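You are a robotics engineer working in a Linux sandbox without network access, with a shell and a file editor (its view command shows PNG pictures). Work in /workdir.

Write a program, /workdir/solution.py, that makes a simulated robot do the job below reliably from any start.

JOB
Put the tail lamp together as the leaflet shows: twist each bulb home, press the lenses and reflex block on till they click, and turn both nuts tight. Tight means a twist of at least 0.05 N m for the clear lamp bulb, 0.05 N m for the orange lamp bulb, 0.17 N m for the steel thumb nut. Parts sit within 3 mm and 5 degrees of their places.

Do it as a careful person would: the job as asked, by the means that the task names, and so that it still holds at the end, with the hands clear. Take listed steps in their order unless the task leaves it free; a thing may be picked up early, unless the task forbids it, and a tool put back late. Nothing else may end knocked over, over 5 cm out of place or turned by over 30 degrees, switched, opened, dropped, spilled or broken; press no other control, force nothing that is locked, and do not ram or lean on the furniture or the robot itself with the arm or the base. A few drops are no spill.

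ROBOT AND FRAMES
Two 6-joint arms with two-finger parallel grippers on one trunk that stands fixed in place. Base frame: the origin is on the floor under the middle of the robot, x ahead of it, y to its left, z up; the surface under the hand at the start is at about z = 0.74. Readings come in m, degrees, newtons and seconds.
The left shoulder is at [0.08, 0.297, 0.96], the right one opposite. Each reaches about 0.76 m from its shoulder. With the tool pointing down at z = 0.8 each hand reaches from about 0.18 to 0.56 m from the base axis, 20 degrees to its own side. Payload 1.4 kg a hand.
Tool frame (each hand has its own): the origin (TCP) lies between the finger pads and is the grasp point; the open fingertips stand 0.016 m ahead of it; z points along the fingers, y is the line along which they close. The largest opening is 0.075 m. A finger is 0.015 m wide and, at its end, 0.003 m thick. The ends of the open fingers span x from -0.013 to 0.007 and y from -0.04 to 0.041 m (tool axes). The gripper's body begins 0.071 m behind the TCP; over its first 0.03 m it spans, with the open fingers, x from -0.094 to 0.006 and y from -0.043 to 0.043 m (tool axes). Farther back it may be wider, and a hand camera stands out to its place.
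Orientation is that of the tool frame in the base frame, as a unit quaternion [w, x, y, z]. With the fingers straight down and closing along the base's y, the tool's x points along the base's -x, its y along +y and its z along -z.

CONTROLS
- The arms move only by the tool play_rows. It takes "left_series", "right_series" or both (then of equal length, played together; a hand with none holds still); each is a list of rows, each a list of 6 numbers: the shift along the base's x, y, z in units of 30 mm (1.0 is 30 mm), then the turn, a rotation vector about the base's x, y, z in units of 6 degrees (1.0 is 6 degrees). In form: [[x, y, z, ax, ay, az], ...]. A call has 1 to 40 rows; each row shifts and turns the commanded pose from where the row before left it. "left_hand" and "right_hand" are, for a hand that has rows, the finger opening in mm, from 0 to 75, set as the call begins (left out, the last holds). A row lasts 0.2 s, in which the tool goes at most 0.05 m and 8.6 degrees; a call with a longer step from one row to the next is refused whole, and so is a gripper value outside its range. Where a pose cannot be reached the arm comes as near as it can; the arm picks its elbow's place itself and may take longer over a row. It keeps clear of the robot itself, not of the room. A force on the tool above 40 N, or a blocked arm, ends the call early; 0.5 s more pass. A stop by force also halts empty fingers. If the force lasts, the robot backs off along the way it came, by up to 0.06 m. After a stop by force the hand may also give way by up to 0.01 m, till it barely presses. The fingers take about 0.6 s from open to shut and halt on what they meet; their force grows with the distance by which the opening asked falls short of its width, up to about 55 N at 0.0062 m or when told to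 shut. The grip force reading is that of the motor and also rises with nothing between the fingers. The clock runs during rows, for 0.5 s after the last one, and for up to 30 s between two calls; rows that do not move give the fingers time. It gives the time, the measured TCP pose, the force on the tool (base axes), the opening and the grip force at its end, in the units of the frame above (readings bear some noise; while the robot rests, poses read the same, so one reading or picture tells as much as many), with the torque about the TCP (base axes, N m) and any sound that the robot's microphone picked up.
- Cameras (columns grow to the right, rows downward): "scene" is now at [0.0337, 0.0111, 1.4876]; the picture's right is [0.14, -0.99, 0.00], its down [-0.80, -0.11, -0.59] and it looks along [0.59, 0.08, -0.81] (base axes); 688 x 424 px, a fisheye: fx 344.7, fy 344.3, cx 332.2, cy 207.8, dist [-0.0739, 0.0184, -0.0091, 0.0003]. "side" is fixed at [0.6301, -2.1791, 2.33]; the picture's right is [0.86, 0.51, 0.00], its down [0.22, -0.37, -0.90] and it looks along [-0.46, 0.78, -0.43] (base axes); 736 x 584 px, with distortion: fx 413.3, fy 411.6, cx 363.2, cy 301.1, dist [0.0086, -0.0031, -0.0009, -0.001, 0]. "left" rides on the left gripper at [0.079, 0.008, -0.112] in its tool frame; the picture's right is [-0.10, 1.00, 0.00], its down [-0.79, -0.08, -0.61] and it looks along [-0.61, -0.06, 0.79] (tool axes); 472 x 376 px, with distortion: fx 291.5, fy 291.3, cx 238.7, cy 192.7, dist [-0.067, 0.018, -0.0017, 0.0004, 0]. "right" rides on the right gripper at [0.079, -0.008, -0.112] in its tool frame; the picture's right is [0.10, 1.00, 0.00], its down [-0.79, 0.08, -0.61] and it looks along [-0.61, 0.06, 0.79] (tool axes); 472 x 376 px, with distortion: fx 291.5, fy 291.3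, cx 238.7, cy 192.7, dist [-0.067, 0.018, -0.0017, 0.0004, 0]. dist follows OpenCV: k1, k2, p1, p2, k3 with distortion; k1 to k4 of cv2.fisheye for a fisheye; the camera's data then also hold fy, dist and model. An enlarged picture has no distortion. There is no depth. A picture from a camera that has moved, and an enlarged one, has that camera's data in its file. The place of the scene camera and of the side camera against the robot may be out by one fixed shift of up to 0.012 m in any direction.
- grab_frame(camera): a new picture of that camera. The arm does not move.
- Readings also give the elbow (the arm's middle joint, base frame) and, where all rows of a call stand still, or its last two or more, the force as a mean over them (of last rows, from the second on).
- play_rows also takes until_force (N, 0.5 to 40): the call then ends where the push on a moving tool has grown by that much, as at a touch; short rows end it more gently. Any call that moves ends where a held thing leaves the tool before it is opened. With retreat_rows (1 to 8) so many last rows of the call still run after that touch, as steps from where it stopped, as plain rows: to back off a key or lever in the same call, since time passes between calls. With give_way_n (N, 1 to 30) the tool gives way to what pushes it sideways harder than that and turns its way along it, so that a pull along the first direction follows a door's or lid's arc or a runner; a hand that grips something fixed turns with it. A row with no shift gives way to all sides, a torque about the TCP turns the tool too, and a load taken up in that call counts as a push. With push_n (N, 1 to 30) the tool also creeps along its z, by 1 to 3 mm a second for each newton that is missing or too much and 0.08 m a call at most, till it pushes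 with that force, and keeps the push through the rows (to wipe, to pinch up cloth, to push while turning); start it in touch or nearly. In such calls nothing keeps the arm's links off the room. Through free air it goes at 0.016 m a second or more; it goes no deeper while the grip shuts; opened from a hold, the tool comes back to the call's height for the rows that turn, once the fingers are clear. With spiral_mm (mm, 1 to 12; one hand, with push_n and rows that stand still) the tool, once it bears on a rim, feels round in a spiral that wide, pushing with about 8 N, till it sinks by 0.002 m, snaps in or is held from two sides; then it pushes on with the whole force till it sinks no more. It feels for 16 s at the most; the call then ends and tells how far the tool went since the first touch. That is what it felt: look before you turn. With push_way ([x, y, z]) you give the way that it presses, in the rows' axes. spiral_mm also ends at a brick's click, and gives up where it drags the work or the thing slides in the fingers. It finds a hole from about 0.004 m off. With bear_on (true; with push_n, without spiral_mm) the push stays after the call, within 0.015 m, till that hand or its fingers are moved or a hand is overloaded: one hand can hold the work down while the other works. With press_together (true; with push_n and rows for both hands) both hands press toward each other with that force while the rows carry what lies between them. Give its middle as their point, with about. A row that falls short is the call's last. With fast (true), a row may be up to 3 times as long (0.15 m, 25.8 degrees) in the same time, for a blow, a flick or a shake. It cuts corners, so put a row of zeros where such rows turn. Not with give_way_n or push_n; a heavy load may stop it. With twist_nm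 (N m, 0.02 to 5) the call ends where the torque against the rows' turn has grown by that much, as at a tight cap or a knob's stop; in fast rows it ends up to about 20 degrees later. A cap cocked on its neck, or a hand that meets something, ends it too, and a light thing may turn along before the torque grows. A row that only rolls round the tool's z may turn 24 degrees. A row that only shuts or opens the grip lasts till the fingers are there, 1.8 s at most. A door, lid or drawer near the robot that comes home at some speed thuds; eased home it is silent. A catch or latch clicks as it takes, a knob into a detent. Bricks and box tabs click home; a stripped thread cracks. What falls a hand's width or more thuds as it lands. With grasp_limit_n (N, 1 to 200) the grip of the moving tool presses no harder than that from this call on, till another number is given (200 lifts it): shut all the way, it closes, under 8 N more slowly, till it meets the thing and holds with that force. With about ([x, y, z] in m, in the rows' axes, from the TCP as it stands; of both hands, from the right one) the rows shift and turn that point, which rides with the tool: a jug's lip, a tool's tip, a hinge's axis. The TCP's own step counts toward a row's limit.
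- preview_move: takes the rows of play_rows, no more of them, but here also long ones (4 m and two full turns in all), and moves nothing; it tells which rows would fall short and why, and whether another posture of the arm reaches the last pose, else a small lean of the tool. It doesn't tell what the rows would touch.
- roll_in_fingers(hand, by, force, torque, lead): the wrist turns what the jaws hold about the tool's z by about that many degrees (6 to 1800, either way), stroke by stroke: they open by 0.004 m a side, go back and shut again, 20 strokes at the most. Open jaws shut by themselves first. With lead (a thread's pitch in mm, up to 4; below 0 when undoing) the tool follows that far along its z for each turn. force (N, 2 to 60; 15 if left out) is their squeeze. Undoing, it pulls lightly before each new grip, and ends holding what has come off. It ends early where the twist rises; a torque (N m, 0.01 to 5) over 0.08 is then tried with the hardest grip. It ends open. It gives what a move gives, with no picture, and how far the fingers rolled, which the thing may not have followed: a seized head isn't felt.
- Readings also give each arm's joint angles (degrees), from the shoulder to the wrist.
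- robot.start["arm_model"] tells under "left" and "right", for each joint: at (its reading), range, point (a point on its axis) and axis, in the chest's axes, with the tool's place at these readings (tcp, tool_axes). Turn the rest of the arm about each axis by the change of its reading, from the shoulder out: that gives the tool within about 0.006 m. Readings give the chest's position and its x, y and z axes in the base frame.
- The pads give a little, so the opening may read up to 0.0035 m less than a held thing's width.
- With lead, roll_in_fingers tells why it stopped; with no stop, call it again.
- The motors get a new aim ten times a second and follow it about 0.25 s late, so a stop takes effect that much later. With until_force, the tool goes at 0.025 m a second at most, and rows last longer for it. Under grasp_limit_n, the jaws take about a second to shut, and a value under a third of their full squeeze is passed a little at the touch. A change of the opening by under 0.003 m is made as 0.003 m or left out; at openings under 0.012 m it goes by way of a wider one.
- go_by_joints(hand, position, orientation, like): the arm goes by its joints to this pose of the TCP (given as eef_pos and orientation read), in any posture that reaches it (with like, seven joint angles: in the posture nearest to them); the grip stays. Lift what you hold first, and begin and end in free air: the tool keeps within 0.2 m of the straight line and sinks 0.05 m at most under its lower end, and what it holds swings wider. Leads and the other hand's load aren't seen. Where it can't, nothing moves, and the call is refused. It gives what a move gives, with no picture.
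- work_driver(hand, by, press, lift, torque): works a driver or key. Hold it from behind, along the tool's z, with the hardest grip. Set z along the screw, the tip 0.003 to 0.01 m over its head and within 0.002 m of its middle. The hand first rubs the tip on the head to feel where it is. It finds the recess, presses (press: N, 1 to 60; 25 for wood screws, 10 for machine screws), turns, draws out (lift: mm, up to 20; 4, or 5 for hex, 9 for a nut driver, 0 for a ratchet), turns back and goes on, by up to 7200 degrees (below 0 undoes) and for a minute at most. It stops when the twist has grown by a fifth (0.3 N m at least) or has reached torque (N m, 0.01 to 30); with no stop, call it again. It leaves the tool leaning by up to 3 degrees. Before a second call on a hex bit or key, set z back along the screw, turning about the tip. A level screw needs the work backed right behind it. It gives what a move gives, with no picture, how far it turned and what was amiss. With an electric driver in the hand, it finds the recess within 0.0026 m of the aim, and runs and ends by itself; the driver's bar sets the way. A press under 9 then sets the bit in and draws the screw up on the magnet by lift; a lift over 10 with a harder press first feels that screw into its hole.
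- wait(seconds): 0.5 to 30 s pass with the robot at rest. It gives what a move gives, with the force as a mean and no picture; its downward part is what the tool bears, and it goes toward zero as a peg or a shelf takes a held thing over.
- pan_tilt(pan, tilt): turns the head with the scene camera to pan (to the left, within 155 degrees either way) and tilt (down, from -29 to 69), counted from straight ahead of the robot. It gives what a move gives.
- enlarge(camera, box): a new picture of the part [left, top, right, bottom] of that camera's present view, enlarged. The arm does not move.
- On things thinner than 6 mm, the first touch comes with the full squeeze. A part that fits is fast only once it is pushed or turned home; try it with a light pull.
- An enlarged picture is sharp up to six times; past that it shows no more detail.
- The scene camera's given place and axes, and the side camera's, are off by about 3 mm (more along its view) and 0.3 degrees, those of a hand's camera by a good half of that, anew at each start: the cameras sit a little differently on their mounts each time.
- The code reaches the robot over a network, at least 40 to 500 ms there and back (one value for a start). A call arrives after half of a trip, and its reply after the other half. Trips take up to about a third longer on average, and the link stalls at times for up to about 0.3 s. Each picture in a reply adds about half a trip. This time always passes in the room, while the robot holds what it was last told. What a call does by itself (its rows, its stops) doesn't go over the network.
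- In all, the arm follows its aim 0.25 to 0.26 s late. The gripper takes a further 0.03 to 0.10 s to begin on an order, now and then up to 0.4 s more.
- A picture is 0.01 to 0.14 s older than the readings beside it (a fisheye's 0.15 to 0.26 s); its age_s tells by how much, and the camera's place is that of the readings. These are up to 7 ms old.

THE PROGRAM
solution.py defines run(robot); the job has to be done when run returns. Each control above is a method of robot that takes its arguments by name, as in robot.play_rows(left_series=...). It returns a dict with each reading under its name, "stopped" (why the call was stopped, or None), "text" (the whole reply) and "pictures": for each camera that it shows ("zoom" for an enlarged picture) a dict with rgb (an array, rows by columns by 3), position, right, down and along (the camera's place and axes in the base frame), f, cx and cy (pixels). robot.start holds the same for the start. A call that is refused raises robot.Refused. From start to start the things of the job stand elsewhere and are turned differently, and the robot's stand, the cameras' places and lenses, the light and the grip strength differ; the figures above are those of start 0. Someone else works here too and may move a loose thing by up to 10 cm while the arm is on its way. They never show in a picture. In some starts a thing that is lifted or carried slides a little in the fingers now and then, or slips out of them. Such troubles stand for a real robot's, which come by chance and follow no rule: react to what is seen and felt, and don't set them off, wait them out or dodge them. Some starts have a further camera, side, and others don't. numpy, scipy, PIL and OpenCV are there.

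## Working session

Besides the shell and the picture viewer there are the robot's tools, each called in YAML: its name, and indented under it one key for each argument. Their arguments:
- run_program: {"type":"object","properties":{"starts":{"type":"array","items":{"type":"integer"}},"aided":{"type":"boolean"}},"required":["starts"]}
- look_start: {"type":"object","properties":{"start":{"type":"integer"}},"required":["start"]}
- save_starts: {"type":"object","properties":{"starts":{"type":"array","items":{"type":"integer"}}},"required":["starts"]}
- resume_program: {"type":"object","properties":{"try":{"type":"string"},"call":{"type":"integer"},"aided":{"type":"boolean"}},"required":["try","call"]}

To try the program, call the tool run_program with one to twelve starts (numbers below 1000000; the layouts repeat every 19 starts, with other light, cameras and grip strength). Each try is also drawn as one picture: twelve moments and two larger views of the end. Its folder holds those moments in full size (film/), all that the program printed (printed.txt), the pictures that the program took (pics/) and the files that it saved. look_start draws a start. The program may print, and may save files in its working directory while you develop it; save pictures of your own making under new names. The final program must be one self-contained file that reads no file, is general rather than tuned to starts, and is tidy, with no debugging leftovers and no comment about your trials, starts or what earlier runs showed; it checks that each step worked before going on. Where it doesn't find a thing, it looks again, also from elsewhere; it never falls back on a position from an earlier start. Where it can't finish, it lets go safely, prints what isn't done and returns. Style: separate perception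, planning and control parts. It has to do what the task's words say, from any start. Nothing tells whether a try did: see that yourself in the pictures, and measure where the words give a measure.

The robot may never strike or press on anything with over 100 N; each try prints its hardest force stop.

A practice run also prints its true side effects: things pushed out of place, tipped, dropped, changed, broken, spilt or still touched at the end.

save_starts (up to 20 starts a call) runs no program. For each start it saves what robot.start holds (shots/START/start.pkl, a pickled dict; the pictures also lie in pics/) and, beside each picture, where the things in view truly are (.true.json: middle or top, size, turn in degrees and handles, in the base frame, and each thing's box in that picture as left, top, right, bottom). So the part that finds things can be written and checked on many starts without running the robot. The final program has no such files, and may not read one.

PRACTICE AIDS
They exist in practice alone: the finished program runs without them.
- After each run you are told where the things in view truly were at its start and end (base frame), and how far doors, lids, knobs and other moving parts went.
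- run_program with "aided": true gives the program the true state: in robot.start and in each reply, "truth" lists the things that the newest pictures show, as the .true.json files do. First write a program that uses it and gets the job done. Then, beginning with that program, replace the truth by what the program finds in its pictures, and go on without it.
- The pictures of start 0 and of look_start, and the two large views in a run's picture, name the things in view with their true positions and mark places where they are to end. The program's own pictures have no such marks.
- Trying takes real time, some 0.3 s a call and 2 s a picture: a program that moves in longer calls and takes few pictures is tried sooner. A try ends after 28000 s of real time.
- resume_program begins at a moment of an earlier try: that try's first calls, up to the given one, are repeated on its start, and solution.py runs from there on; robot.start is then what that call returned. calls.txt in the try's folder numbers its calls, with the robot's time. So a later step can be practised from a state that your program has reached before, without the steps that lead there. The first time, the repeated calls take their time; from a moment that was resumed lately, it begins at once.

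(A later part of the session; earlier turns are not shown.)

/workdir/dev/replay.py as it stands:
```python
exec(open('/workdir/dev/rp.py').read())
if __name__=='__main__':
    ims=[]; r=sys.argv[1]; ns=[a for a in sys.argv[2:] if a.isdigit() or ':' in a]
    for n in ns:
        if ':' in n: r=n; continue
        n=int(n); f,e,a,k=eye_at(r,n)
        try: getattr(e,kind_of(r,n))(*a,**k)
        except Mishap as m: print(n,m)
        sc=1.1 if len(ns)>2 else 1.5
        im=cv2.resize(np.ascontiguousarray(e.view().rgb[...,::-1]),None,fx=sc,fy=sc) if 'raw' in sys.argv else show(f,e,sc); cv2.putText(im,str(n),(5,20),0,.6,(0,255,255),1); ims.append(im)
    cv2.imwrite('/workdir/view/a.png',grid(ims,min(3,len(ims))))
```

run_program:
  starts: [220,221,222,223,224,225,226,227,228,229,230,231]
  aided: true

```text
start 220: the program ran to its end; ended at 1802 s after 1139 calls; force stops 0; side effects: none; picture: runs/048_start220/film.png
truly, at the start (base frame, m): lamp back plate middle [0.445, -0.256, 0.758], turned -89.0 degrees; lamp reflector middle [0.456, 0.119, 0.751], turned -81.0 degrees; lamp reflector middle [0.272, 0.04, 0.751], turned 76.0 degrees; lamp reflector middle [0.475, 0.013, 0.751], turned 90.0 degrees; lamp reflector middle [0.562, 0.048, 0.751], turned 171.0 degrees; lamp rim middle [0.558, -0.282, 0.746], turned -86.0 degrees; clear lamp bulb middle [0.383, -0.023, 0.751], turned -99.0 degrees; orange lamp bulb middle [0.342, -0.393, 0.751], turned -170.0 degrees; clear lamp bulb middle [0.544, -0.056, 0.751], turned -14.0 degrees; clear lamp bulb middle [0.291, -0.142, 0.751], turned -161.0 degrees; red lens middle [0.346, -0.465, 0.769], turned 5.0 degrees; orange lens middle [0.677, -0.422, 0.769], turned 105.0 degrees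; clear lens middle [0.366, -0.613, 0.769], turned 38.0 degrees; red lens middle [0.265, -0.359, 0.769], turned 6.0 degrees; red reflex block middle [0.526, -0.579, 0.753], turned -31.0 degrees; steel thumb nut middle [0.353, 0.169, 0.748], turned -12.0 degrees
truly, at the end (base frame, m): lamp back plate middle [0.443, -0.252, 0.758], turned -92.0 degrees; lamp reflector middle [0.44, -0.332, 0.769], turned 177.0 degrees; lamp reflector middle [0.443, -0.269, 0.769], turned 15.0 degrees; lamp reflector middle [0.445, -0.205, 0.769], turned 87.0 degrees; lamp reflector middle [0.446, -0.141, 0.769], turned 149.0 degrees; lamp rim middle [0.442, -0.253, 0.758], turned -92.0 degrees; clear lamp bulb middle [0.442, -0.268, 0.782], turned 162.0 degrees; clear lamp bulb middle [0.446, -0.14, 0.782], turned 50.0 degrees; clear lamp bulb middle [0.44, -0.332, 0.782], turned -157.0 degrees; red lens middle [0.446, -0.14, 0.781], turned 88.0 degrees; orange lens middle [0.444, -0.204, 0.781], turned 179.0 degrees; clear lens middle [0.442, -0.268, 0.781], turned 88.0 degrees; red lens middle [0.44, -0.332, 0.781], turned -92.0 degrees; red reflex block middle [0.439, -0.379, 0.765], turned 88.0 degrees; steel thumb nut middle [0.448, -0.084, 0.772], turned -93.0 degrees; steel thumb nut middle [0.437, -0.42, 0.772], turned 153.0 degrees
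Mishap: the right hand has no free way.

start 221: the program ran to its end; ended at 2090 s after 1166 calls; force stops 0; side effects: none; picture: runs/048_start221/film.png
truly, at the start (base frame, m): lamp back plate middle [0.55, -0.005, 0.758], turned -91.0 degrees; lamp reflector middle [0.381, 0.228, 0.751], turned 30.0 degrees; lamp reflector middle [0.371, 0.139, 0.751], turned 147.0 degrees; lamp reflector middle [0.474, 0.335, 0.751], turned -138.0 degrees; lamp reflector middle [0.7, 0.269, 0.751], turned 46.0 degrees; lamp rim middle [0.659, -0.01, 0.746], turned -88.0 degrees; clear lamp bulb middle [0.389, -0.179, 0.751], turned -168.0 degrees; orange lamp bulb middle [0.441, -0.068, 0.751], turned -67.0 degrees; clear lamp bulb middle [0.395, 0.309, 0.751], turned 127.0 degrees; clear lamp bulb middle [0.361, 0.398, 0.751], turned -163.0 degrees; red lens middle [0.573, -0.432, 0.769], turned -85.0 degrees; orange lens middle [0.418, -0.365, 0.769], turned -120.0 degrees; clear lens middle [0.623, -0.336, 0.769], turned -139.0 degrees; red lens middle [0.515, -0.279, 0.769], turned -93.0 degrees; red reflex block middle [0.528, -0.349, 0.753], turned -83.0 degrees; steel thumb nut middle [0.517, 0.222, 0.748], turned -53.0 degrees
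truly, at the end (base frame, m): lamp back plate middle [0.543, 0.006, 0.758], turned -96.0 degrees; lamp reflector middle [0.541, -0.01, 0.769], turned 3.0 degrees; lamp reflector middle [0.555, 0.117, 0.769], turned 154.0 degrees; lamp reflector middle [0.548, 0.054, 0.769], turned 178.0 degrees; lamp reflector middle [0.535, -0.074, 0.769], turned -17.0 degrees; lamp rim middle [0.543, 0.007, 0.758], turned -96.0 degrees; orange lamp bulb middle [0.548, 0.054, 0.782], turned -69.0 degrees; clear lamp bulb middle [0.555, 0.118, 0.782], turned 23.0 degrees; clear lamp bulb middle [0.542, -0.009, 0.782], turned 36.0 degrees; red lens middle [0.555, 0.118, 0.781], turned -6.0 degrees; orange lens middle [0.548, 0.054, 0.781], turned -96.0 degrees; clear lens middle [0.542, -0.009, 0.781], turned -96.0 degrees; red lens middle [0.535, -0.073, 0.781], turned -6.0 degrees; red reflex block middle [0.53, -0.12, 0.765], turned 84.0 degrees; steel thumb nut middle [0.526, -0.161, 0.772], turned -131.0 degrees; steel thumb nut middle [0.561, 0.174, 0.772], turned -56.0 degrees

start 222: the program ran to its end; ended at 1962 s after 1243 calls; force stops 0; side effects: none; picture: runs/048_start222/film.png
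truly, at the start (base frame, m): lamp back plate middle [0.475, -0.249, 0.758], turned -95.0 degrees; lamp reflector middle [0.332, -0.087, 0.751], turned 95.0 degrees; lamp reflector middle [0.502, 0.115, 0.751], turned 164.0 degrees; lamp reflector middle [0.657, 0.173, 0.751], turned 51.0 degrees; lamp reflector middle [0.545, 0.221, 0.751], turned -128.0 degrees; lamp rim middle [0.602, -0.264, 0.746], turned -86.0 degrees; clear lamp bulb middle [0.328, 0.051, 0.751], turned -164.0 degrees; orange lamp bulb middle [0.325, -0.247, 0.751], turned 114.0 degrees; clear lamp bulb middle [0.691, 0.058, 0.751], turned 117.0 degrees; clear lamp bulb middle [0.435, 0.01, 0.751], turned 119.0 degrees; red lens middle [0.565, -0.545, 0.769], turned 139.0 degrees; orange lens middle [0.342, -0.344, 0.769], turned 177.0 degrees; clear lens middle [0.379, -0.635, 0.769], turned -170.0 degrees; red lens middle [0.352, -0.506, 0.769], turned 40.0 degrees; red reflex block middle [0.456, -0.556, 0.753], turned -123.0 degrees; steel thumb nut middle [0.378, 0.117, 0.748], turned -75.0 degrees
truly, at the end (base frame, m): lamp back plate middle [0.463, -0.242, 0.758], turned -98.0 degrees; lamp reflector middle [0.47, -0.195, 0.769], turned 126.0 degrees; lamp reflector middle [0.46, -0.258, 0.769], turned -18.0 degrees; lamp rim middle [0.463, -0.242, 0.758], turned -98.0 degrees; red lens middle [0.451, -0.321, 0.781], turned -99.0 degrees; orange lens middle [0.47, -0.195, 0.781], turned 171.0 degrees; clear lens middle [0.461, -0.258, 0.781], turned -9.0 degrees; red lens middle [0.48, -0.131, 0.781], turned 171.0 degrees; red reflex block middle [0.444, -0.368, 0.765], turned -99.0 degrees; steel thumb nut middle [0.438, -0.408, 0.772], turned -174.0 degrees; steel thumb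 nut middle [0.488, -0.076, 0.772], turned 127.0 degrees
Mishap: the reflector does not show where it should be.

start 223: the program ran to its end; ended at 1828 s after 1248 calls; force stops 0; side effects: none; picture: runs/048_start223/film.png
truly, at the start (base frame, m): lamp back plate middle [0.535, -0.1, 0.758], turned -90.0 degrees; lamp reflector middle [0.572, 0.282, 0.751], turned -117.0 degrees; lamp reflector middle [0.653, 0.154, 0.751], turned -167.0 degrees; lamp reflector middle [0.48, 0.165, 0.751], turned 12.0 degrees; lamp reflector middle [0.41, 0.326, 0.751], turned -94.0 degrees; lamp rim middle [0.646, -0.106, 0.746], turned -88.0 degrees; clear lamp bulb middle [0.472, 0.253, 0.751], turned 122.0 degrees; orange lamp bulb middle [0.58, -0.375, 0.751], turned -91.0 degrees; clear lamp bulb middle [0.407, -0.182, 0.751], turned -97.0 degrees; clear lamp bulb middle [0.472, -0.037, 0.751], turned -42.0 degrees; red lens middle [0.489, -0.433, 0.769], turned -174.0 degrees; orange lens middle [0.434, -0.314, 0.769], turned 52.0 degrees; clear lens middle [0.388, -0.412, 0.769], turned -140.0 degrees; red lens middle [0.458, -0.582, 0.769], turned -4.0 degrees; red reflex block middle [0.685, -0.375, 0.753], turned 146.0 degrees; steel thumb nut middle [0.65, 0.254, 0.748], turned 130.0 degrees
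truly, at the end (base frame, m): lamp back plate middle [0.518, -0.087, 0.758], turned -98.0 degrees; lamp reflector middle [0.516, -0.102, 0.769], turned -175.0 degrees; lamp reflector middle [0.507, -0.166, 0.769], turned 155.0 degrees; lamp reflector middle [0.532, 0.024, 0.769], turned -4.0 degrees; lamp reflector middle [0.524, -0.039, 0.769], turned -152.0 degrees; lamp rim middle [0.518, -0.087, 0.758], turned -98.0 degrees; clear lamp bulb middle [0.532, 0.024, 0.782], turned 82.0 degrees; red lens middle [0.507, -0.166, 0.781], turned -97.0 degrees; orange lens middle [0.524, -0.039, 0.781], turned 172.0 degrees; clear lens middle [0.516, -0.103, 0.781], turned -98.0 degrees; red lens middle [0.532, 0.024, 0.781], turned 82.0 degrees; red reflex block middle [0.501, -0.213, 0.765], turned -97.0 degrees; steel thumb nut middle [0.54, 0.08, 0.772], turned 21.0 degrees; steel thumb nut middle [0.496, -0.253, 0.772], turned 109.0 degrees
Mishap: the block does not show where it should be.

start 224: the program ran to its end; ended at 1726 s after 1090 calls; force stops 0; side effects: none; picture: runs/048_start224/film.png
truly, at the start (base frame, m): lamp back plate middle [0.448, -0.239, 0.758], turned -94.0 degrees; lamp reflector middle [0.365, 0.068, 0.751], turned -1.0 degrees; lamp reflector middle [0.294, 0.182, 0.751], turned -74.0 degrees; lamp reflector middle [0.492, 0.146, 0.751], turned 9.0 degrees; lamp reflector middle [0.49, 0.05, 0.751], turned 146.0 degrees; lamp rim middle [0.561, -0.312, 0.746], turned -88.0 degrees; clear lamp bulb middle [0.361, -0.328, 0.751], turned 47.0 degrees; orange lamp bulb middle [0.302, -0.075, 0.751], turned 139.0 degrees; clear lamp bulb middle [0.272, -0.149, 0.751], turned 79.0 degrees; clear lamp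 bulb middle [0.363, 0.134, 0.751], turned 173.0 degrees; red lens middle [0.35, -0.65, 0.769], turned -91.0 degrees; orange lens middle [0.273, -0.354, 0.769], turned 125.0 degrees; clear lens middle [0.436, -0.532, 0.769], turned -63.0 degrees; red lens middle [0.574, -0.56, 0.769], turned -165.0 degrees; red reflex block middle [0.289, -0.246, 0.753], turned -32.0 degrees; steel thumb nut middle [0.579, -0.046, 0.748], turned 34.0 degrees
truly, at the end (base frame, m): lamp back plate middle [0.44, -0.234, 0.758], turned -99.0 degrees; lamp reflector middle [0.427, -0.313, 0.769], turned -59.0 degrees; lamp reflector middle [0.447, -0.187, 0.769], turned -133.0 degrees; lamp reflector middle [0.437, -0.25, 0.769], turned 1.0 degrees; lamp reflector middle [0.458, -0.123, 0.769], turned 136.0 degrees; lamp rim middle [0.44, -0.234, 0.758], turned -99.0 degrees; clear lamp bulb middle [0.458, -0.123, 0.782], turned 34.0 degrees; red lens middle [0.458, -0.123, 0.781], turned 80.0 degrees; orange lens middle [0.448, -0.186, 0.781], turned 171.0 degrees; clear lens middle [0.437, -0.249, 0.781], turned 81.0 degrees; red lens middle [0.427, -0.313, 0.781], turned -100.0 degrees; red reflex block middle [0.42, -0.359, 0.765], turned 81.0 degrees; steel thumb nut middle [0.413, -0.399, 0.772], turned -26.0 degrees; steel thumb nut middle [0.467, -0.068, 0.772], turned -69.0 degrees
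Mishap: something is in the right hand's way.

start 225: the program ran to its end; ended at 2457 s after 1406 calls; force stops 0; side effects: none; picture: runs/048_start225/film.png
truly, at the start (base frame, m): lamp back plate middle [0.591, -0.016, 0.758], turned -93.0 degrees; lamp reflector middle [0.478, 0.126, 0.751], turned 71.0 degrees; lamp reflector middle [0.42, 0.264, 0.751], turned -104.0 degrees; lamp reflector middle [0.504, 0.382, 0.751], turned -44.0 degrees; lamp reflector middle [0.541, 0.229, 0.751], turned 17.0 degrees; lamp rim middle [0.729, -0.002, 0.746], turned -80.0 degrees; clear lamp bulb middle [0.451, 0.039, 0.751], turned 133.0 degrees; orange lamp bulb middle [0.399, 0.143, 0.751], turned 155.0 degrees; clear lamp bulb middle [0.48, -0.056, 0.768], turned -80.0 degrees; clear lamp bulb middle [0.413, -0.232, 0.751], turned 172.0 degrees; red lens middle [0.563, -0.44, 0.769], turned 148.0 degrees; orange lens middle [0.49, -0.129, 0.769], turned -104.0 degrees; clear lens middle [0.743, -0.308, 0.769], turned 95.0 degrees; red lens middle [0.511, -0.254, 0.769], turned -8.0 degrees; red reflex block middle [0.457, -0.422, 0.753], turned -39.0 degrees; steel thumb nut middle [0.628, 0.283, 0.748], turned -149.0 degrees
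truly, at the end (base frame, m): lamp back plate middle [0.553, 0.01, 0.758], turned -93.0 degrees; lamp reflector middle [0.549, -0.07, 0.769], turned 40.0 degrees; lamp reflector middle [0.558, 0.122, 0.769], turned -117.0 degrees; lamp reflector middle [0.554, 0.058, 0.769], turned -95.0 degrees; lamp reflector middle [0.551, -0.006, 0.769], turned -15.0 degrees; lamp rim middle [0.553, 0.01, 0.758], turned -93.0 degrees; clear lamp bulb middle [0.552, -0.006, 0.782], turned 112.0 degrees; red lens middle [0.558, 0.122, 0.781], turned 177.0 degrees; orange lens middle [0.555, 0.058, 0.781], turned -93.0 degrees; clear lens middle [0.552, -0.006, 0.781], turned 177.0 degrees; red lens middle [0.549, -0.07, 0.781], turned -3.0 degrees; red reflex block middle [0.547, -0.117, 0.765], turned 87.0 degrees; steel thumb nut middle [0.545, -0.158, 0.772], turned 149.0 degrees

start 226: the program ran to its end; ended at 1847 s after 1174 calls; force stops 0; side effects: none; picture: runs/048_start226/film.png
truly, at the start (base frame, m): lamp back plate middle [0.538, -0.031, 0.758], turned -92.0 degrees; lamp reflector middle [0.421, 0.346, 0.751], turned -172.0 degrees; lamp reflector middle [0.447, 0.233, 0.751], turned 65.0 degrees; lamp reflector middle [0.604, 0.213, 0.751], turned -96.0 degrees; lamp rim middle [0.656, -0.049, 0.746], turned -88.0 degrees; clear lamp bulb middle [0.427, -0.207, 0.751], turned -164.0 degrees; orange lamp bulb middle [0.498, -0.296, 0.751], turned -100.0 degrees; clear lamp bulb middle [0.366, 0.053, 0.751], turned 8.0 degrees; clear lamp bulb middle [0.437, 0.165, 0.751], turned 134.0 degrees; red lens middle [0.687, -0.4, 0.769], turned -60.0 degrees; orange lens middle [0.402, -0.313, 0.769], turned 131.0 degrees; clear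 lens middle [0.467, -0.458, 0.769], turned -83.0 degrees; red lens middle [0.59, -0.28, 0.769], turned -2.0 degrees; red reflex block middle [0.381, -0.119, 0.753], turned -166.0 degrees; steel thumb nut middle [0.378, 0.184, 0.748], turned 159.0 degrees; steel thumb nut middle [0.769, 0.254, 0.748], turned 46.0 degrees
truly, at the end (base frame, m): lamp back plate middle [0.533, -0.025, 0.758], turned -96.0 degrees; lamp reflector middle [0.537, 0.023, 0.769], turned 132.0 degrees; lamp reflector middle [0.543, 0.086, 0.769], turned 48.0 degrees; lamp reflector middle [0.531, -0.041, 0.769], turned -50.0 degrees; lamp reflector middle [0.525, -0.105, 0.769], turned -141.0 degrees; lamp rim middle [0.532, -0.026, 0.758], turned -95.0 degrees; clear lamp bulb middle [0.531, -0.041, 0.782], turned 153.0 degrees; clear lamp bulb middle [0.543, 0.086, 0.782], turned 21.0 degrees; clear lamp bulb middle [0.525, -0.105, 0.782], turned 26.0 degrees; red lens middle [0.543, 0.086, 0.781], turned -6.0 degrees; orange lens middle [0.537, 0.022, 0.781], turned 174.0 degrees; clear lens middle [0.531, -0.041, 0.781], turned -96.0 degrees; red lens middle [0.525, -0.105, 0.781], turned 85.0 degrees; red reflex block middle [0.52, -0.152, 0.765], turned -96.0 degrees; steel thumb nut middle [0.549, 0.142, 0.772], turned -121.0 degrees; steel thumb nut middle [0.516, -0.193, 0.772], turned -30.0 degrees

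start 227: the program ran to its end; ended at 2089 s after 1056 calls; force stops 0; side effects: none; picture: runs/048_start227/film.png
truly, at the start (base frame, m): lamp back plate middle [0.464, -0.064, 0.758], turned -87.0 degrees; lamp reflector middle [0.33, 0.133, 0.751], turned -11.0 degrees; lamp reflector middle [0.334, 0.271, 0.751], turned 128.0 degrees; lamp reflector middle [0.486, 0.407, 0.751], turned 43.0 degrees; lamp rim middle [0.578, -0.037, 0.746], turned -93.0 degrees; clear lamp bulb middle [0.379, 0.184, 0.751], turned -123.0 degrees; orange lamp bulb middle [0.317, 0.064, 0.751], turned -175.0 degrees; clear lamp bulb middle [0.485, 0.216, 0.751], turned -106.0 degrees; clear lamp bulb middle [0.618, 0.262, 0.751], turned 50.0 degrees; red lens middle [0.582, -0.301, 0.769], turned -17.0 degrees; orange lens middle [0.402, -0.338, 0.769], turned 26.0 degrees; clear lens middle [0.513, -0.505, 0.769], turned -179.0 degrees; red lens middle [0.579, -0.407, 0.769], turned -64.0 degrees; red reflex block middle [0.358, -0.192, 0.753], turned 65.0 degrees; steel thumb nut middle [0.628, 0.191, 0.748], turned 153.0 degrees
truly, at the end (base frame, m): lamp back plate middle [0.442, -0.056, 0.758], turned -91.0 degrees; lamp reflector middle [0.444, 0.056, 0.769], turned -11.0 degrees; lamp reflector middle [0.443, -0.008, 0.769], turned 96.0 degrees; lamp reflector middle [0.442, -0.072, 0.769], turned -10.0 degrees; lamp rim middle [0.442, -0.055, 0.758], turned -91.0 degrees; clear lamp bulb middle [0.442, -0.072, 0.782], turned 88.0 degrees; orange lamp bulb middle [0.444, -0.008, 0.782], turned 95.0 degrees; clear lamp bulb middle [0.441, -0.136, 0.782], turned 105.0 degrees; clear lamp bulb middle [0.445, 0.056, 0.782], turned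 8.0 degrees; red lens middle [0.441, -0.136, 0.781], turned 88.0 degrees; orange lens middle [0.444, -0.008, 0.781], turned 89.0 degrees; clear lens middle [0.442, -0.072, 0.781], turned 179.0 degrees; red lens middle [0.445, 0.056, 0.781], turned -2.0 degrees; red reflex block middle [0.44, -0.183, 0.765], turned 89.0 degrees; steel thumb nut middle [0.439, -0.224, 0.772], turned 93.0 degrees; steel thumb nut middle [0.446, 0.112, 0.772], turned -126.0 degrees
Mishap: the reflector does not show where it should be.

start 228: the program ran to its end; ended at 2084 s after 1183 calls; force stops 0; side effects: none; picture: runs/048_start228/film.png
truly, at the start (base frame, m): lamp back plate middle [0.54, 0.065, 0.758], turned -90.0 degrees; lamp reflector middle [0.374, 0.387, 0.751], turned -94.0 degrees; lamp reflector middle [0.382, 0.281, 0.751], turned 2.0 degrees; lamp reflector middle [0.58, 0.351, 0.751], turned 130.0 degrees; lamp reflector middle [0.343, 0.119, 0.751], turned -39.0 degrees; lamp rim middle [0.659, 0.056, 0.746], turned -82.0 degrees; clear lamp bulb middle [0.438, -0.174, 0.751], turned -147.0 degrees; orange lamp bulb middle [0.38, 0.033, 0.751], turned -90.0 degrees; clear lamp bulb middle [0.69, 0.289, 0.751], turned 56.0 degrees; clear lamp bulb middle [0.452, 0.425, 0.751], turned 146.0 degrees; red lens middle [0.418, -0.258, 0.769], turned 64.0 degrees; orange lens middle [0.538, -0.288, 0.769], turned 67.0 degrees; clear lens middle [0.522, -0.169, 0.769], turned 79.0 degrees; red lens middle [0.648, -0.198, 0.769], turned -168.0 degrees; red reflex block middle [0.389, -0.07, 0.753], turned -144.0 degrees; steel thumb nut middle [0.686, 0.393, 0.748], turned 141.0 degrees
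truly, at the end (base frame, m): lamp back plate middle [0.53, 0.067, 0.758], turned -92.0 degrees; lamp reflector middle [0.53, 0.051, 0.769], turned -155.0 degrees; lamp reflector middle [0.532, 0.116, 0.769], turned -42.0 degrees; lamp reflector middle [0.528, -0.013, 0.769], turned 77.0 degrees; lamp rim middle [0.53, 0.067, 0.758], turned -92.0 degrees; clear lamp bulb middle [0.53, 0.051, 0.782], turned 158.0 degrees; red lens middle [0.527, -0.012, 0.781], turned 178.0 degrees; orange lens middle [0.532, 0.115, 0.781], turned 88.0 degrees; clear lens middle [0.53, 0.051, 0.781], turned 88.0 degrees; red lens middle [0.535, 0.179, 0.781], turned 178.0 degrees; red reflex block middle [0.526, -0.059, 0.765], turned -92.0 degrees; steel thumb nut middle [0.524, -0.1, 0.772], turned 74.0 degrees

start 229: the program ran to its end; ended at 2148 s after 1261 calls; force stops 0; side effects: none; picture: runs/048_start229/film.png
truly, at the start (base frame, m): lamp back plate middle [0.532, -0.021, 0.758], turned -90.0 degrees; lamp reflector middle [0.373, 0.093, 0.751], turned -57.0 degrees; lamp reflector middle [0.419, 0.292, 0.751], turned 114.0 degrees; lamp reflector middle [0.672, 0.253, 0.751], turned 114.0 degrees; lamp reflector middle [0.687, 0.399, 0.751], turned 96.0 degrees; lamp rim middle [0.638, 0.011, 0.746], turned -93.0 degrees; clear lamp bulb middle [0.451, -0.212, 0.751], turned 155.0 degrees; orange lamp bulb middle [0.371, -0.205, 0.751], turned -162.0 degrees; clear lamp bulb middle [0.376, 0.198, 0.751], turned -174.0 degrees; clear lamp bulb middle [0.503, 0.285, 0.751], turned -98.0 degrees; red lens middle [0.604, -0.344, 0.769], turned -19.0 degrees; orange lens middle [0.456, -0.29, 0.769], turned -86.0 degrees; clear lens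 middle [0.446, -0.416, 0.769], turned 56.0 degrees; red lens middle [0.659, -0.254, 0.769], turned 102.0 degrees; red reflex block middle [0.402, -0.092, 0.753], turned 118.0 degrees; steel thumb nut middle [0.538, 0.224, 0.748], turned -67.0 degrees
truly, at the end (base frame, m): lamp back plate middle [0.523, -0.007, 0.758], turned -100.0 degrees; lamp reflector middle [0.509, -0.086, 0.769], turned -96.0 degrees; lamp reflector middle [0.543, 0.102, 0.769], turned 84.0 degrees; lamp reflector middle [0.52, -0.023, 0.769], turned 65.0 degrees; lamp reflector middle [0.532, 0.04, 0.769], turned 28.0 degrees; lamp rim middle [0.523, -0.007, 0.758], turned -100.0 degrees; clear lamp bulb middle [0.52, -0.023, 0.782], turned 29.0 degrees; red lens middle [0.509, -0.086, 0.781], turned 80.0 degrees; orange lens middle [0.532, 0.04, 0.781], turned -10.0 degrees; clear lens middle [0.52, -0.023, 0.781], turned 80.0 degrees; red lens middle [0.543, 0.103, 0.781], turned 170.0 degrees; red reflex block middle [0.5, -0.132, 0.765], turned 79.0 degrees; steel thumb nut middle [0.493, -0.173, 0.772], turned -105.0 degrees; steel thumb nut middle [0.553, 0.158, 0.772], turned -147.0 degrees
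Mishap: the reflector does not show where it should be.

start 230: the program ran to its end; ended at 2150 s after 1126 calls; force stops 0; side effects: none; picture: runs/048_start230/film.png
truly, at the start (base frame, m): lamp back plate middle [0.545, -0.119, 0.758], turned -89.0 degrees; lamp reflector middle [0.657, 0.176, 0.751], turned 0.0 degrees; lamp reflector middle [0.389, 0.147, 0.751], turned 49.0 degrees; lamp reflector middle [0.58, 0.21, 0.751], turned 64.0 degrees; lamp reflector middle [0.44, 0.242, 0.751], turned 97.0 degrees; lamp rim middle [0.643, -0.134, 0.746], turned -90.0 degrees; clear lamp bulb middle [0.358, -0.284, 0.751], turned -131.0 degrees; orange lamp bulb middle [0.469, -0.085, 0.751], turned 128.0 degrees; clear lamp bulb middle [0.353, -0.066, 0.751], turned -142.0 degrees; clear lamp bulb middle [0.371, -0.15, 0.751], turned -65.0 degrees; red lens middle [0.504, -0.399, 0.769], turned -27.0 degrees; orange lens middle [0.445, -0.227, 0.769], turned -151.0 degrees; clear lens middle [0.41, -0.424, 0.769], turned 116.0 degrees; red lens middle [0.602, -0.416, 0.769], turned -174.0 degrees; red reflex block middle [0.438, -0.319, 0.753], turned 60.0 degrees; steel thumb nut middle [0.572, 0.322, 0.748], turned -30.0 degrees
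truly, at the end (base frame, m): lamp back plate middle [0.541, -0.116, 0.758], turned -90.0 degrees; lamp reflector middle [0.541, -0.132, 0.769], turned -37.0 degrees; lamp reflector middle [0.541, -0.196, 0.769], turned 6.0 degrees; lamp reflector middle [0.54, -0.004, 0.769], turned 76.0 degrees; lamp rim middle [0.541, -0.117, 0.758], turned -90.0 degrees; red lens middle [0.541, -0.196, 0.781], turned -180.0 degrees; orange lens middle [0.541, -0.068, 0.781], turned -180.0 degrees; clear lens middle [0.541, -0.132, 0.781], turned -180.0 degrees; red lens middle [0.54, -0.004, 0.781], turned -90.0 degrees; red reflex block middle [0.541, -0.243, 0.765], turned 90.0 degrees; steel thumb nut middle [0.54, 0.052, 0.772], turned -132.0 degrees; steel thumb nut middle [0.542, -0.284, 0.772], turned 88.0 degrees
Mishap: the BACK lens does not sit as it should.

start 231: the program ran to its end; ended at 2197 s after 1440 calls; force stops 0; side effects: none; picture: runs/048_start231/film.png
truly, at the start (base frame, m): lamp back plate middle [0.589, -0.036, 0.758], turned -91.0 degrees; lamp reflector middle [0.498, 0.299, 0.751], turned 47.0 degrees; lamp reflector middle [0.497, 0.165, 0.751], turned -77.0 degrees; lamp reflector middle [0.43, 0.055, 0.751], turned -60.0 degrees; lamp rim middle [0.705, -0.023, 0.746], turned -88.0 degrees; clear lamp bulb middle [0.428, -0.274, 0.751], turned 161.0 degrees; orange lamp bulb middle [0.732, -0.259, 0.751], turned 72.0 degrees; clear lamp bulb middle [0.395, -0.132, 0.751], turned -164.0 degrees; clear lamp bulb middle [0.401, -0.05, 0.751], turned 157.0 degrees; red lens middle [0.549, -0.42, 0.769], turned -120.0 degrees; orange lens middle [0.546, -0.321, 0.769], turned -172.0 degrees; clear lens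 middle [0.431, -0.498, 0.769], turned 44.0 degrees; red lens middle [0.685, -0.35, 0.769], turned -59.0 degrees; red reflex block middle [0.487, -0.158, 0.753], turned -147.0 degrees; steel thumb nut middle [0.568, 0.366, 0.748], turned 123.0 degrees; steel thumb nut middle [0.63, 0.229, 0.748], turned 19.0 degrees
truly, at the end (base frame, m): lamp back plate middle [0.543, -0.045, 0.758], turned -100.0 degrees; lamp reflector middle [0.562, 0.066, 0.769], turned 9.0 degrees; lamp reflector middle [0.55, 0.002, 0.769], turned -106.0 degrees; lamp reflector middle [0.54, -0.061, 0.769], turned -152.0 degrees; lamp reflector middle [0.529, -0.124, 0.769], turned -81.0 degrees; lamp rim middle [0.543, -0.046, 0.758], turned -100.0 degrees; clear lamp bulb middle [0.562, 0.065, 0.782], turned 13.0 degrees; clear lamp bulb middle [0.529, -0.124, 0.782], turned 70.0 degrees; red lens middle [0.529, -0.124, 0.781], turned -10.0 degrees; orange lens middle [0.551, 0.002, 0.781], turned 170.0 degrees; clear lens middle [0.54, -0.061, 0.781], turned 80.0 degrees; red lens middle [0.562, 0.065, 0.781], turned -100.0 degrees; red reflex block middle [0.521, -0.17, 0.765], turned -100.0 degrees; steel thumb nut middle [0.571, 0.12, 0.772], turned -7.0 degrees; steel thumb nut middle [0.514, -0.211, 0.772], turned -65.0 degrees
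Mishap: something is in the right hand's way.
Mishap: the rim slipped out of the fingers.
Mishap: a nut nearby has been moved.
Mishap: a nut nearby has been moved.
Mishap: a nut nearby has been moved.
Mishap: a nut nearby has been moved.
Mishap: a nut nearby has been moved.
Mishap: a nut nearby has been moved.
Mishap: a nut nearby has been moved.
Mishap: a nut nearby has been moved.
```

```bash
cd /workdir && dev/brief 048
```

```text
== 048_start220 480 Rlen 45>45t **491 the right hand has no free way** END 1139 t=1802 undone 0 real 2501 cpu 209
== 048_start221 END 1166 t=2090 undone 0 real 2472 cpu 127
== 048_start222 64 Rref 35>35 F:ref **67 the reflector does not show where it should be** |376 drag F:bul |395 drag F:bul |414 drag F:bul END 1243 t=1962 undone 0 real 2491 cpu 170
== 048_start223 680 Rblo 45>45 F:blo **682 the block does not show where it should be** END 1248 t=1828 undone 0 real 2402 cpu 148
== 048_start224 596 Rblo -5>-5 m **615 something is in the right hand's way** END 1090 t=1726 undone 0 real 2288 cpu 155
== 048_start225 727 drag F:rim |746 Rrim 50>50 m.s..s..s.. END 1406 t=2456 undone 0 real 2891 cpu 154
== 048_start226 1012 drag F:nut END 1174 t=1847 undone 0 real 2328 cpu 141
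== 048_start227 101 Lref 25>25 F:ref **103 the reflector does not show where it should be** END 1056 t=2089 undone 0 real 2454 cpu 121
== 048_start228 END 1183 t=2084 undone 0 real 2512 cpu 119
== 048_start229 106 Lref 40>40 F:ref **108 the reflector does not show where it should be** END 1261 t=2148 undone 0 real 2582 cpu 134
== 048_start230 410 Rlen 20>20 m. m.s. **448 the BACK lens does not sit as it should**!p END 1126 t=2150 undone 0 real 2517 cpu 127
== 048_start231 681 Rblo 10>10 m **704 something is in the right hand's way** |778 Rrim 50>50(797 stopped in row 8 (right hand): the held) **797 the rim slipped out of the fingers** F:rim |811 Lrim 5>5t F:nut **813 a nut nearby has been moved** |824 Lrim 20>20t F:nut **826 a nut nearby has been moved** |837 Lrim 40>40t F:nut **839 a nut nearby has been moved** |850 Lrim 5>5t F:nut **852 a nut nearby has been moved** |863 Lrim 50>50t F:nut **865 a nut nearby has been moved** |876 Lrim 20>20t F:nut **878 a nut nearby has been moved** |889 Lrim 50>50t F:nut **891 a nut nearby has been moved** |902 Lrim -10>-10t F:nut **904 a nut nearby has been moved** END 1440 t=2197 undone 0 real 2605 cpu 157
```

```bash
cd /workdir && W=170 dev/lg 048:231 770 930 'PICK|INSERT|MOUTH|STIR|inspect|MISHAP|PUT|FORGET|!!|take_stock|locate' | head -70; python dev/replay.py 048:231 796 813 826 839 048:224 612 614
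```

```text
778 take_stock calls 2 missing [] head [30.7 -2.9 1480.3] real 1242 cpu 115
778 PICK right grey rim [484.2 301.6 745.8] lean 50 > 50 lamp rim cost 10.0 q [53.8 71.4 53.1 20.5 -37.5 41.2]
781 locate r rim x1 sup 0.96/0.99 n347 [-0.1 0.9 1.] [0.1 -0.1 0.1] slide [0.5 -0.6 0. -0.] 
783 locate r rim x1 sup 0.96/0.99 n317 [0.1 -1.7 -0.1] [-0.1 -0. -0.] slide [-0.1 -0.3 0. 0.] 
785 locate r rim x1 sup 0.95/0.98 n320 [-0.3 -1.9 -0.1] [0.1 0. -0.1] slide [-0.2 -0. 0. 0.] 
787 locate r rim x1 sup 0.96/0.98 n327 [0.2 1.2 0.1] [-0. 0.1 0.1] slide [0.2 -0.1 0. 0.] 
789 locate r rim x1 sup 0.95/0.96 n275 [0.3 0.8 0.1] [-0. -0.2 0.1] slide [-0.4 0.2 0. -0.] 
791 locate r rim x1 sup 0.95/0.98 n266 [0.2 -0.2 -0.8] [-0.1 0. 0.1] slide [-0. 0. 0. -0.] 
793 locate r rim x1 sup 0.95/0.96 n264 [-0.2 -1.2 0.4] [-0. -0.1 -0.] slide [-0.2 -0. 0. -0.] 
796 inspect rim x1 sup 0.96 [-0.8 0. -0.6] [0.1 0. -0.1] op 42.7 T[-321.3 -129.8 15.] tilt 2 est[-317.3 -135.8 15.5] 
796 INSERT right lamp rim
797 !! stopped in row 8 (right hand): the held thing left the tool; the comma []
797 MISHAP the rim slipped out of the fingers
811 FORGET grey rim [484. 300.7 745.8]
811 take_stock calls 10 missing [] head [30.7 -2.9 1480.3] real 1283 cpu 118
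811 PICK left grey rim [472.7 278.4 745.8] lean 5 > 5 [480. 300.] cost 14.6 q [18.4 53.7 79.1 43.4 -0.9 15.3]
813 locate l rim x1 sup 0.90/0.96 n395 [2.6 -1.1 -2.6] [1.1 -1. 0.3] slide [-0.2 -0.1 0. -0.7] 
813 FORGET grey nut [634.6 228.6 748.]
813 MISHAP a nut nearby has been moved
824 take_stock calls 8 missing [] head [30.7 -2.9 1480.3] real 1301 cpu 120
824 PICK left grey rim [472.7 278.4 745.8] lean 20 > 20 [480. 300.] cost 14.9 q [20. 41.5 102.2 17.9 -5.4 16.]
826 locate l rim x1 sup 0.90/0.96 n393 [0.3 -1.7 -0.2] [0.7 -0.3 0.3] slide [-0.2 0.4 0. -0.5] 
826 FORGET grey nut [634.7 228.5 748.]
826 MISHAP a nut nearby has been moved
837 take_stock calls 8 missing [] head [30.7 -2.9 1480.3] real 1318 cpu 121
837 PICK left grey rim [472.7 278.4 745.8] lean 40 > 40 [480. 300.] cost 16.1 q [22.9 33.9 125.7 -17.3 -12.4 15.5]
839 locate l rim x1 sup 0.85/0.98 n348 [0.7 0.1 -0.3] [0.9 -0.1 0.3] slide [-0.2 0.3 0. -0.4] 
839 FORGET grey nut [634.8 228.3 748.]
839 MISHAP a nut nearby has been moved
850 take_stock calls 8 missing [] head [30.7 -2.9 1480.3] real 1336 cpu 123
850 PICK left grey rim [472.7 278.4 745.8] lean 5 > 5 [480. 300.] cost 18.6 q [18.4 52.2 80.2 43.2 -1.3 15.2]
852 locate l rim x1 sup 0.92/0.98 n394 [0.2 -0.7 -1.7] [0.3 -0.4 0.4] slide [-0. 0.4 0. -0.7] 
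852 FORGET grey nut [634.8 228.2 748.]
852 MISHAP a nut nearby has been moved
863 take_stock calls 8 missing [] head [30.7 -2.9 1480.3] real 1352 cpu 125
863 PICK left grey rim [472.7 278.4 745.8] lean 50 > 50 [680. -20.] cost 18.9 q [24.5 34.6 134.7 -36.8 -16.2 14.1]
865 locate l rim x1 sup 0.83/0.96 n322 [1.4 0.7 -0.9] [1. -0.3 0.3] slide [-0.3 -0.2 0. -0.4] 
865 FORGET grey nut [634.8 228.4 748.]
865 MISHAP a nut nearby has been moved
876 take_stock calls 8 missing [] head [30.7 -2.9 1480.3] real 1370 cpu 127
876 PICK left grey rim [472.7 278.4 745.8] lean 20 > 20 [480. 300.] cost 18.9 q [20.1 40.2 102.4 18.4 -5.9 16.]
878 locate l rim x1 sup 0.90/0.97 n388 [0.3 -0.9 -1.2] [0.3 -0.3 0.4] slide [-0.1 0.2 0. -0.6] 
878 FORGET grey nut [634.7 228.5 748.]
878 MISHAP a nut nearby has been moved
889 take_stock calls 8 missing [] head [30.7 -2.9 1480.3] real 1388 cpu 129
889 PICK left grey rim [472.7 278.4 745.8] lean 50 > 50 [680. -20.] cost 20.9 q [24.6 33.8 134.8 -36.4 -16.4 14.]
891 locate l rim x1 sup 0.85/0.98 n330 [0.6 -0.5 -0.3] [0.7 -0.2 0.3] slide [-0.2 0.4 0. -0.4] 
891 FORGET grey nut [634.8 228.2 748.]
891 MISHAP a nut nearby has been moved
902 take_stock calls 8 missing [] head [30.7 -2.9 1480.3] real 1405 cpu 131
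902 PICK left grey rim [472.7 278.4 745.8] lean -10 > -10 [600. 460.] cost 22.2 q [17.7 63.4 60.2 66.1 2.2 14.4]
904 locate l rim x1 sup 0.91/0.98 n366 [1. -2. -3.3] [-0.3 -0.5 0.4] slide [0. 0.1 0. -0.9] 
904 FORGET grey nut [634.5 229. 748.]
904 MISHAP a nut nearby has been moved
915 take_stock calls 8 missing [] head [30.7 -2.9 1480.3] real 1422 cpu 133
915 PICK left grey rim [472.7 278.4 745.8] lean 5 > 5 [480. 300.] cost 22.6 q [18.5 51.4 80.4 43.5 -1.5 15.3]
917 locate l rim x1 sup 0.91/0.97 n394 [-0.3 -0. -0.8] [0.1 -0.2 0.2] slide [0.3 -0.4 0. -0.7] 
919 locate l rim x1 sup 0.91/0.98 n376 [-0.1 -0.8 0.2] [0.3 -0. 0.] slide [0.1 0.3 0. 0.1] 
921 locate l rim x1 sup 0.89/0.99 n338 [0.3 0.7 0.6] [0.2 0.1 0.3] slide [0. -0.2 0. -0.] 
923 locate l rim x1 sup 0.89/0.98 n335 [-0.1 1.1 -0.1] [0.1 0. 0.2] slide [0.1 -0.2 0. -0.] 
926 inspect rim x1 sup 0.97 [0.8 -0.2 2.2] [-0.4 0.4 0.3] op 40.6 T[-308.3 -134.6 29.] tilt 1 est[-313.1 -131.7 23.6] 
926 PUT_DOWN left
```

View /workdir/view/a.png

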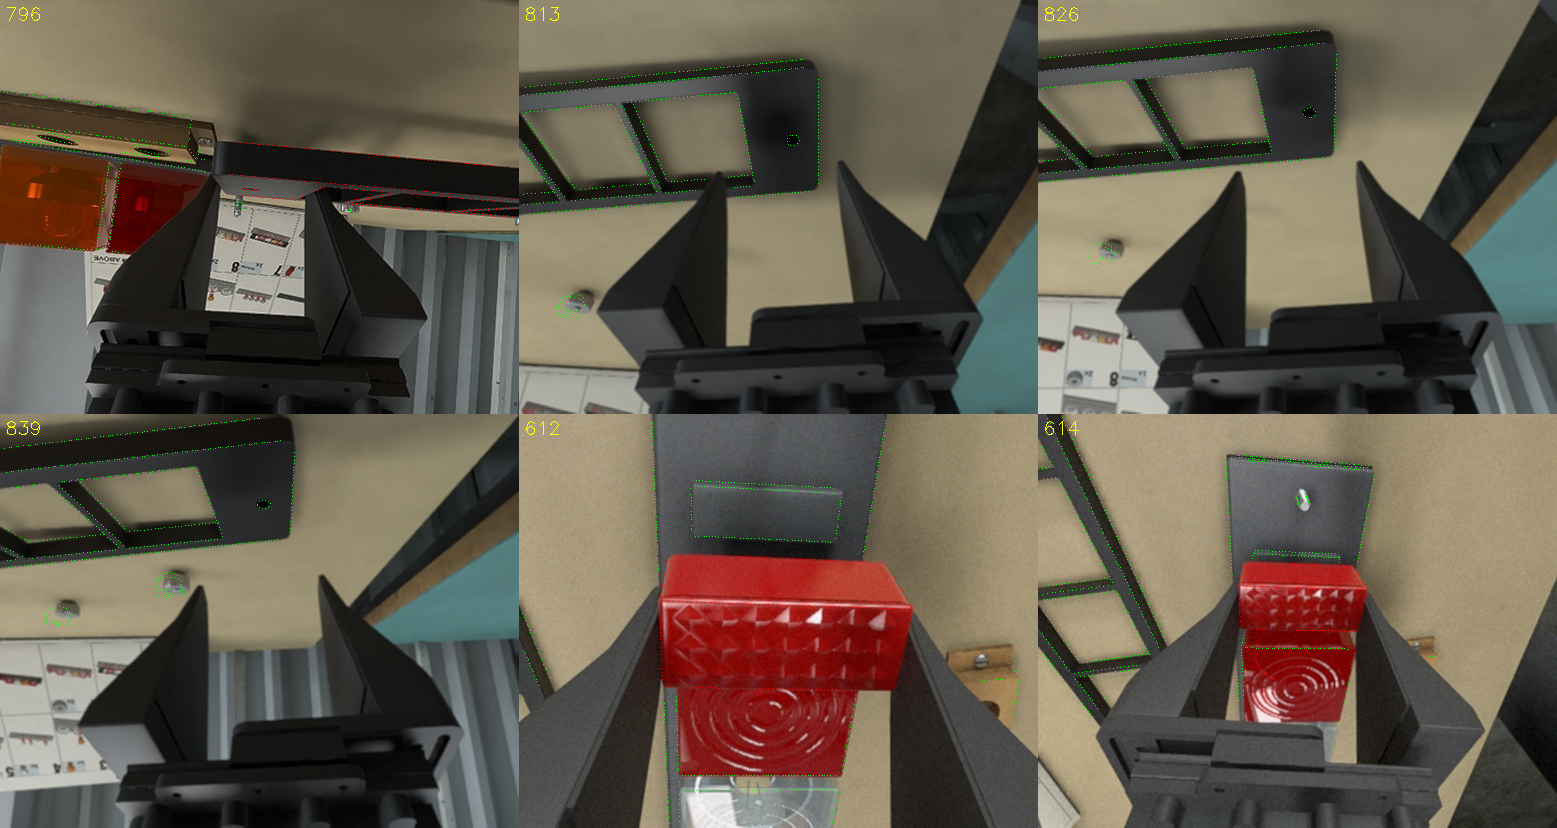

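```bash
cd /workdir && W=190 dev/lg 048:220 478 520; python dev/replay.py 048:220 491 048:230 448; cat dev/pt; cat dev/plan_test.py
```

```text
480 take_stock calls 2 missing [] head [25.9 1.5 1481.1] real 924 cpu 146
480 PICK right orange lens [674.8 -421.9 768.9] lean 45 > 45 [320. -20.] cost 10.9 q [-15.6 67.8 52.2 20.5 21.1 -23.5]
482 locate r lens x1 sup 0.96/0.96 n123 [-0.8 -0.6 1.9] [-0.3 0.3 0.] slide [0.3 0.1 0. -0.8] 
484 locate r lens x1 sup 0.91/0.91 n155 [-1.1 -0.1 -1.2] [0.2 -0.3 0.] slide [0.3 -0.1 0. -0.2] 
484 close_in -> [-0.8 -0.1 26.3] [0.4 0.3 0.1]
486 locate r lens x1 sup 0.90/0.87 n165 [0.7 0.4 0.4] [0.2 -0.1 -0.1] slide [0.5 -0.1 0. -0.] 
488 locate r lens x1 sup 0.90/0.86 n164 [0.4 -0.5 0.1] [0. -0.1 -0.] slide [0.1 0.1 0. -0.] 
488 close_in -> [0.2 -0.1 0.1] [0.6 0.1 0.1]
491 inspect lens x1 sup 0.97 [0.1 0.4 0.] [-0.2 -1.8 0.3] op 57.1 T[160.9 234.8 48.] tilt 1 est[158.1 236.9 47.9] 
491 PUT_DOWN right
491 MISHAP the right hand has no free way
493 PUT_DOWN right
503 take_stock calls 2 missing [] head [25.9 1.5 1481.1] real 1000 cpu 174
503 PICK right orange lens [641. -498.3 768.9] lean 40 > 40 TURN lens cost 7.9 q [-19.2 63.3 57.2 20.5 1.7 -2.9]
505 locate r lens x1 sup 0.98/0.98 n113 [-0.5 1.2 0.8] [0. 0.4 -0.] slide [0. -0.4 0. 0.7] 
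507 locate r lens x1 sup 0.97/0.97 n138 [-0.6 0.1 0.6] [-0.1 0.3 -0.] slide [0.1 -0.1 0. 0.2] 
507 close_in -> [-1.8 -0.4 27.] [-0.2 0.2 -0.1]
509 locate r lens x1 sup 0.89/0.87 n158 [-0.4 -0.4 -0.5] [0. -0.5 -0.] slide [0.5 -0.4 0. 0.] 
511 locate r lens x1 sup 0.90/0.87 n160 [-0.1 0.1 -0.2] [0.1 -0.3 -0.] slide [0.1 -0.1 0. -0.] 
513 locate r lens x1 sup 0.90/0.87 n162 [0. -0. 0.] [-0.1 -0. -0.] slide [0. 0.1 0. -0.] 
513 close_in -> [1.2 0.3 0.4] [-0.4 -0.5 -0.2]
516 inspect lens x1 sup 0.98 [-0.4 0.3 -0.1] [-0. -0.1 0.1] op 57.3 T[239.5 203.2 48.] tilt 0 est[238. 205.6 48.4] 
516 INSERT right TURN lens
518 locate r plate x1 sup 0.98/0.91 n79 [0.1 -1.8 0.] [0.1 0.2 -0.1] slide [-0. 0.5 0. 0.1] 
519 inspect lens x1 sup 0.90 [0.2 -0. -0.4] [0.1 -0.5 -0.1] op 57.3 T[-44. 1.2 107.] tilt 0 est[-44.1 0.1 106.9] 
#!/bin/bash
cd /workdir; python dev/plan_test.py 0 1 2 3 4 5 6 7 8 9 > /tmp/p1 2>&1 & python dev/plan_test.py 10 11 12 13 14 15 16 17 18 > /tmp/p2 2>&1; wait; cat /tmp/p1 /tmp/p2
exec(open('/workdir/dev/lib.py').read())
class A:
    def __init__(s,side): s.side=side; s.kinematics=Kinematics(side); s.mirror=s.kinematics.mirror; s.solve=s.kinematics.solve; s.forward=s.kinematics.forward
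    def detour(s,t,o): return depth_in_chest(carry(t,hand_skin(o,s.mirror)[0]))
def lean(T): return round(float(np.arctan2(-T[2,0],-T[2,2])/DEG))
def bench_of(s):
    W=pickle.load(open(f'/workdir/data/w{s}.pkl','rb')); b=Bench(); o=np.r_[eval(os.environ.get('OFF','0,0')),0]*MM; b.table=W['table']+o[:2]; b.leaflet=None if W['leaflet'] is None else W['leaflet']+o[:2]; b.things=[Thing(k,SHAPES[k],shifted(F,o),colour=c) for k,c,F in W['things']]; return b
arms=[A(s) for s in SIDES]
def play(s,b):
    out=[]; t0=time.time(); n=0; tm=0; P=Planner(b,arms)
    for step in b.steps:
        out.append('|'+step[0].kind[:2]); k=0
        while any(not x.thing for x in step):
            k+=1; t1=time.time(); h=P.prepare() or P.next_move([x for x in step if not x.thing]); tm=max(tm,time.time()-t1)
            if h is None or k>14:
                x=[x for x in step if not x.thing][0]; c=[t for t in b.loose if (t.kind,t.colour)==(x.kind,x.colour)]; out.append('NONE(%s%s)'%(x.name,c[0].middle[:2].round(2).tolist() if c else ' unseen'))
                if not c: break
                t=c[0]
            elif isinstance(h,Drag):
                t=h.thing; p=carry(t.frame@h.take,h.spot); a=(p-t.middle)*[1,1,0]*(t.kind=='rim'); t.frame=shifted(turned(t.frame,np.cross(a,h.pull)/(1.45*a@a+1e-9),p),h.pull); out.append('DRAG%.0f'%(np.linalg.norm(h.pull)*1e3)); continue
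            else:
                n+=1; t=h.thing; x=h.seat
                if t.kind!=step[0].kind: out.append('MOVE-%s%.0f'%(t.kind,np.linalg.norm(h.place[:3,3]-t.position)*1e3))
                elif V or max(lean(t.frame@h.take),lean(h.place@h.leave))>45 or (x and x.base=='plate' and h.cost>9) or abs(h.grasp.width-.048)<1e-4: out.append('%s%d>%d%s%s'%(h.arm.side[0].upper(),lean(t.frame@h.take),lean(h.place@h.leave),'t' if not x else 'k' if x.base=='rack' else '(%.0f)'%(h.cost-3),'E'*(abs(h.grasp.width-.048)<1e-4)))
                else: out[-1]+='.' if x and x.base=='plate' else 't'
                t.frame=h.place
            if x and x.base=='plate':
                x.thing=t; t.frame=b.place_of(x,x.levels.home)
                if t.kind in('bulb','nut'):
                    k_=plan_stroke(b,arms,x,*TWISTS[t.kind][:2]); out[-1]+=('~%d'%(round((k_.start-k_.end)/DEG)) if k_.start-k_.end<95*DEG else '') if k_ else '~NONE'
                if t.kind in('lens','block'):
                    k_=plan_press(b,arms,t,carry(t.frame,EZ*t.shape.corners[:,2].max())); out[-1]+='' if k_ else '!NONE'
    print(s,'%.0fs/%.0f'%(time.time()-t0,tm),n,*out,flush=True)
V='v' in sys.argv
if __name__=='__main__':
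  for s in [int(a) for a in sys.argv[1:] if a.isdigit()] or range(19): play(s,bench_of(s))
```

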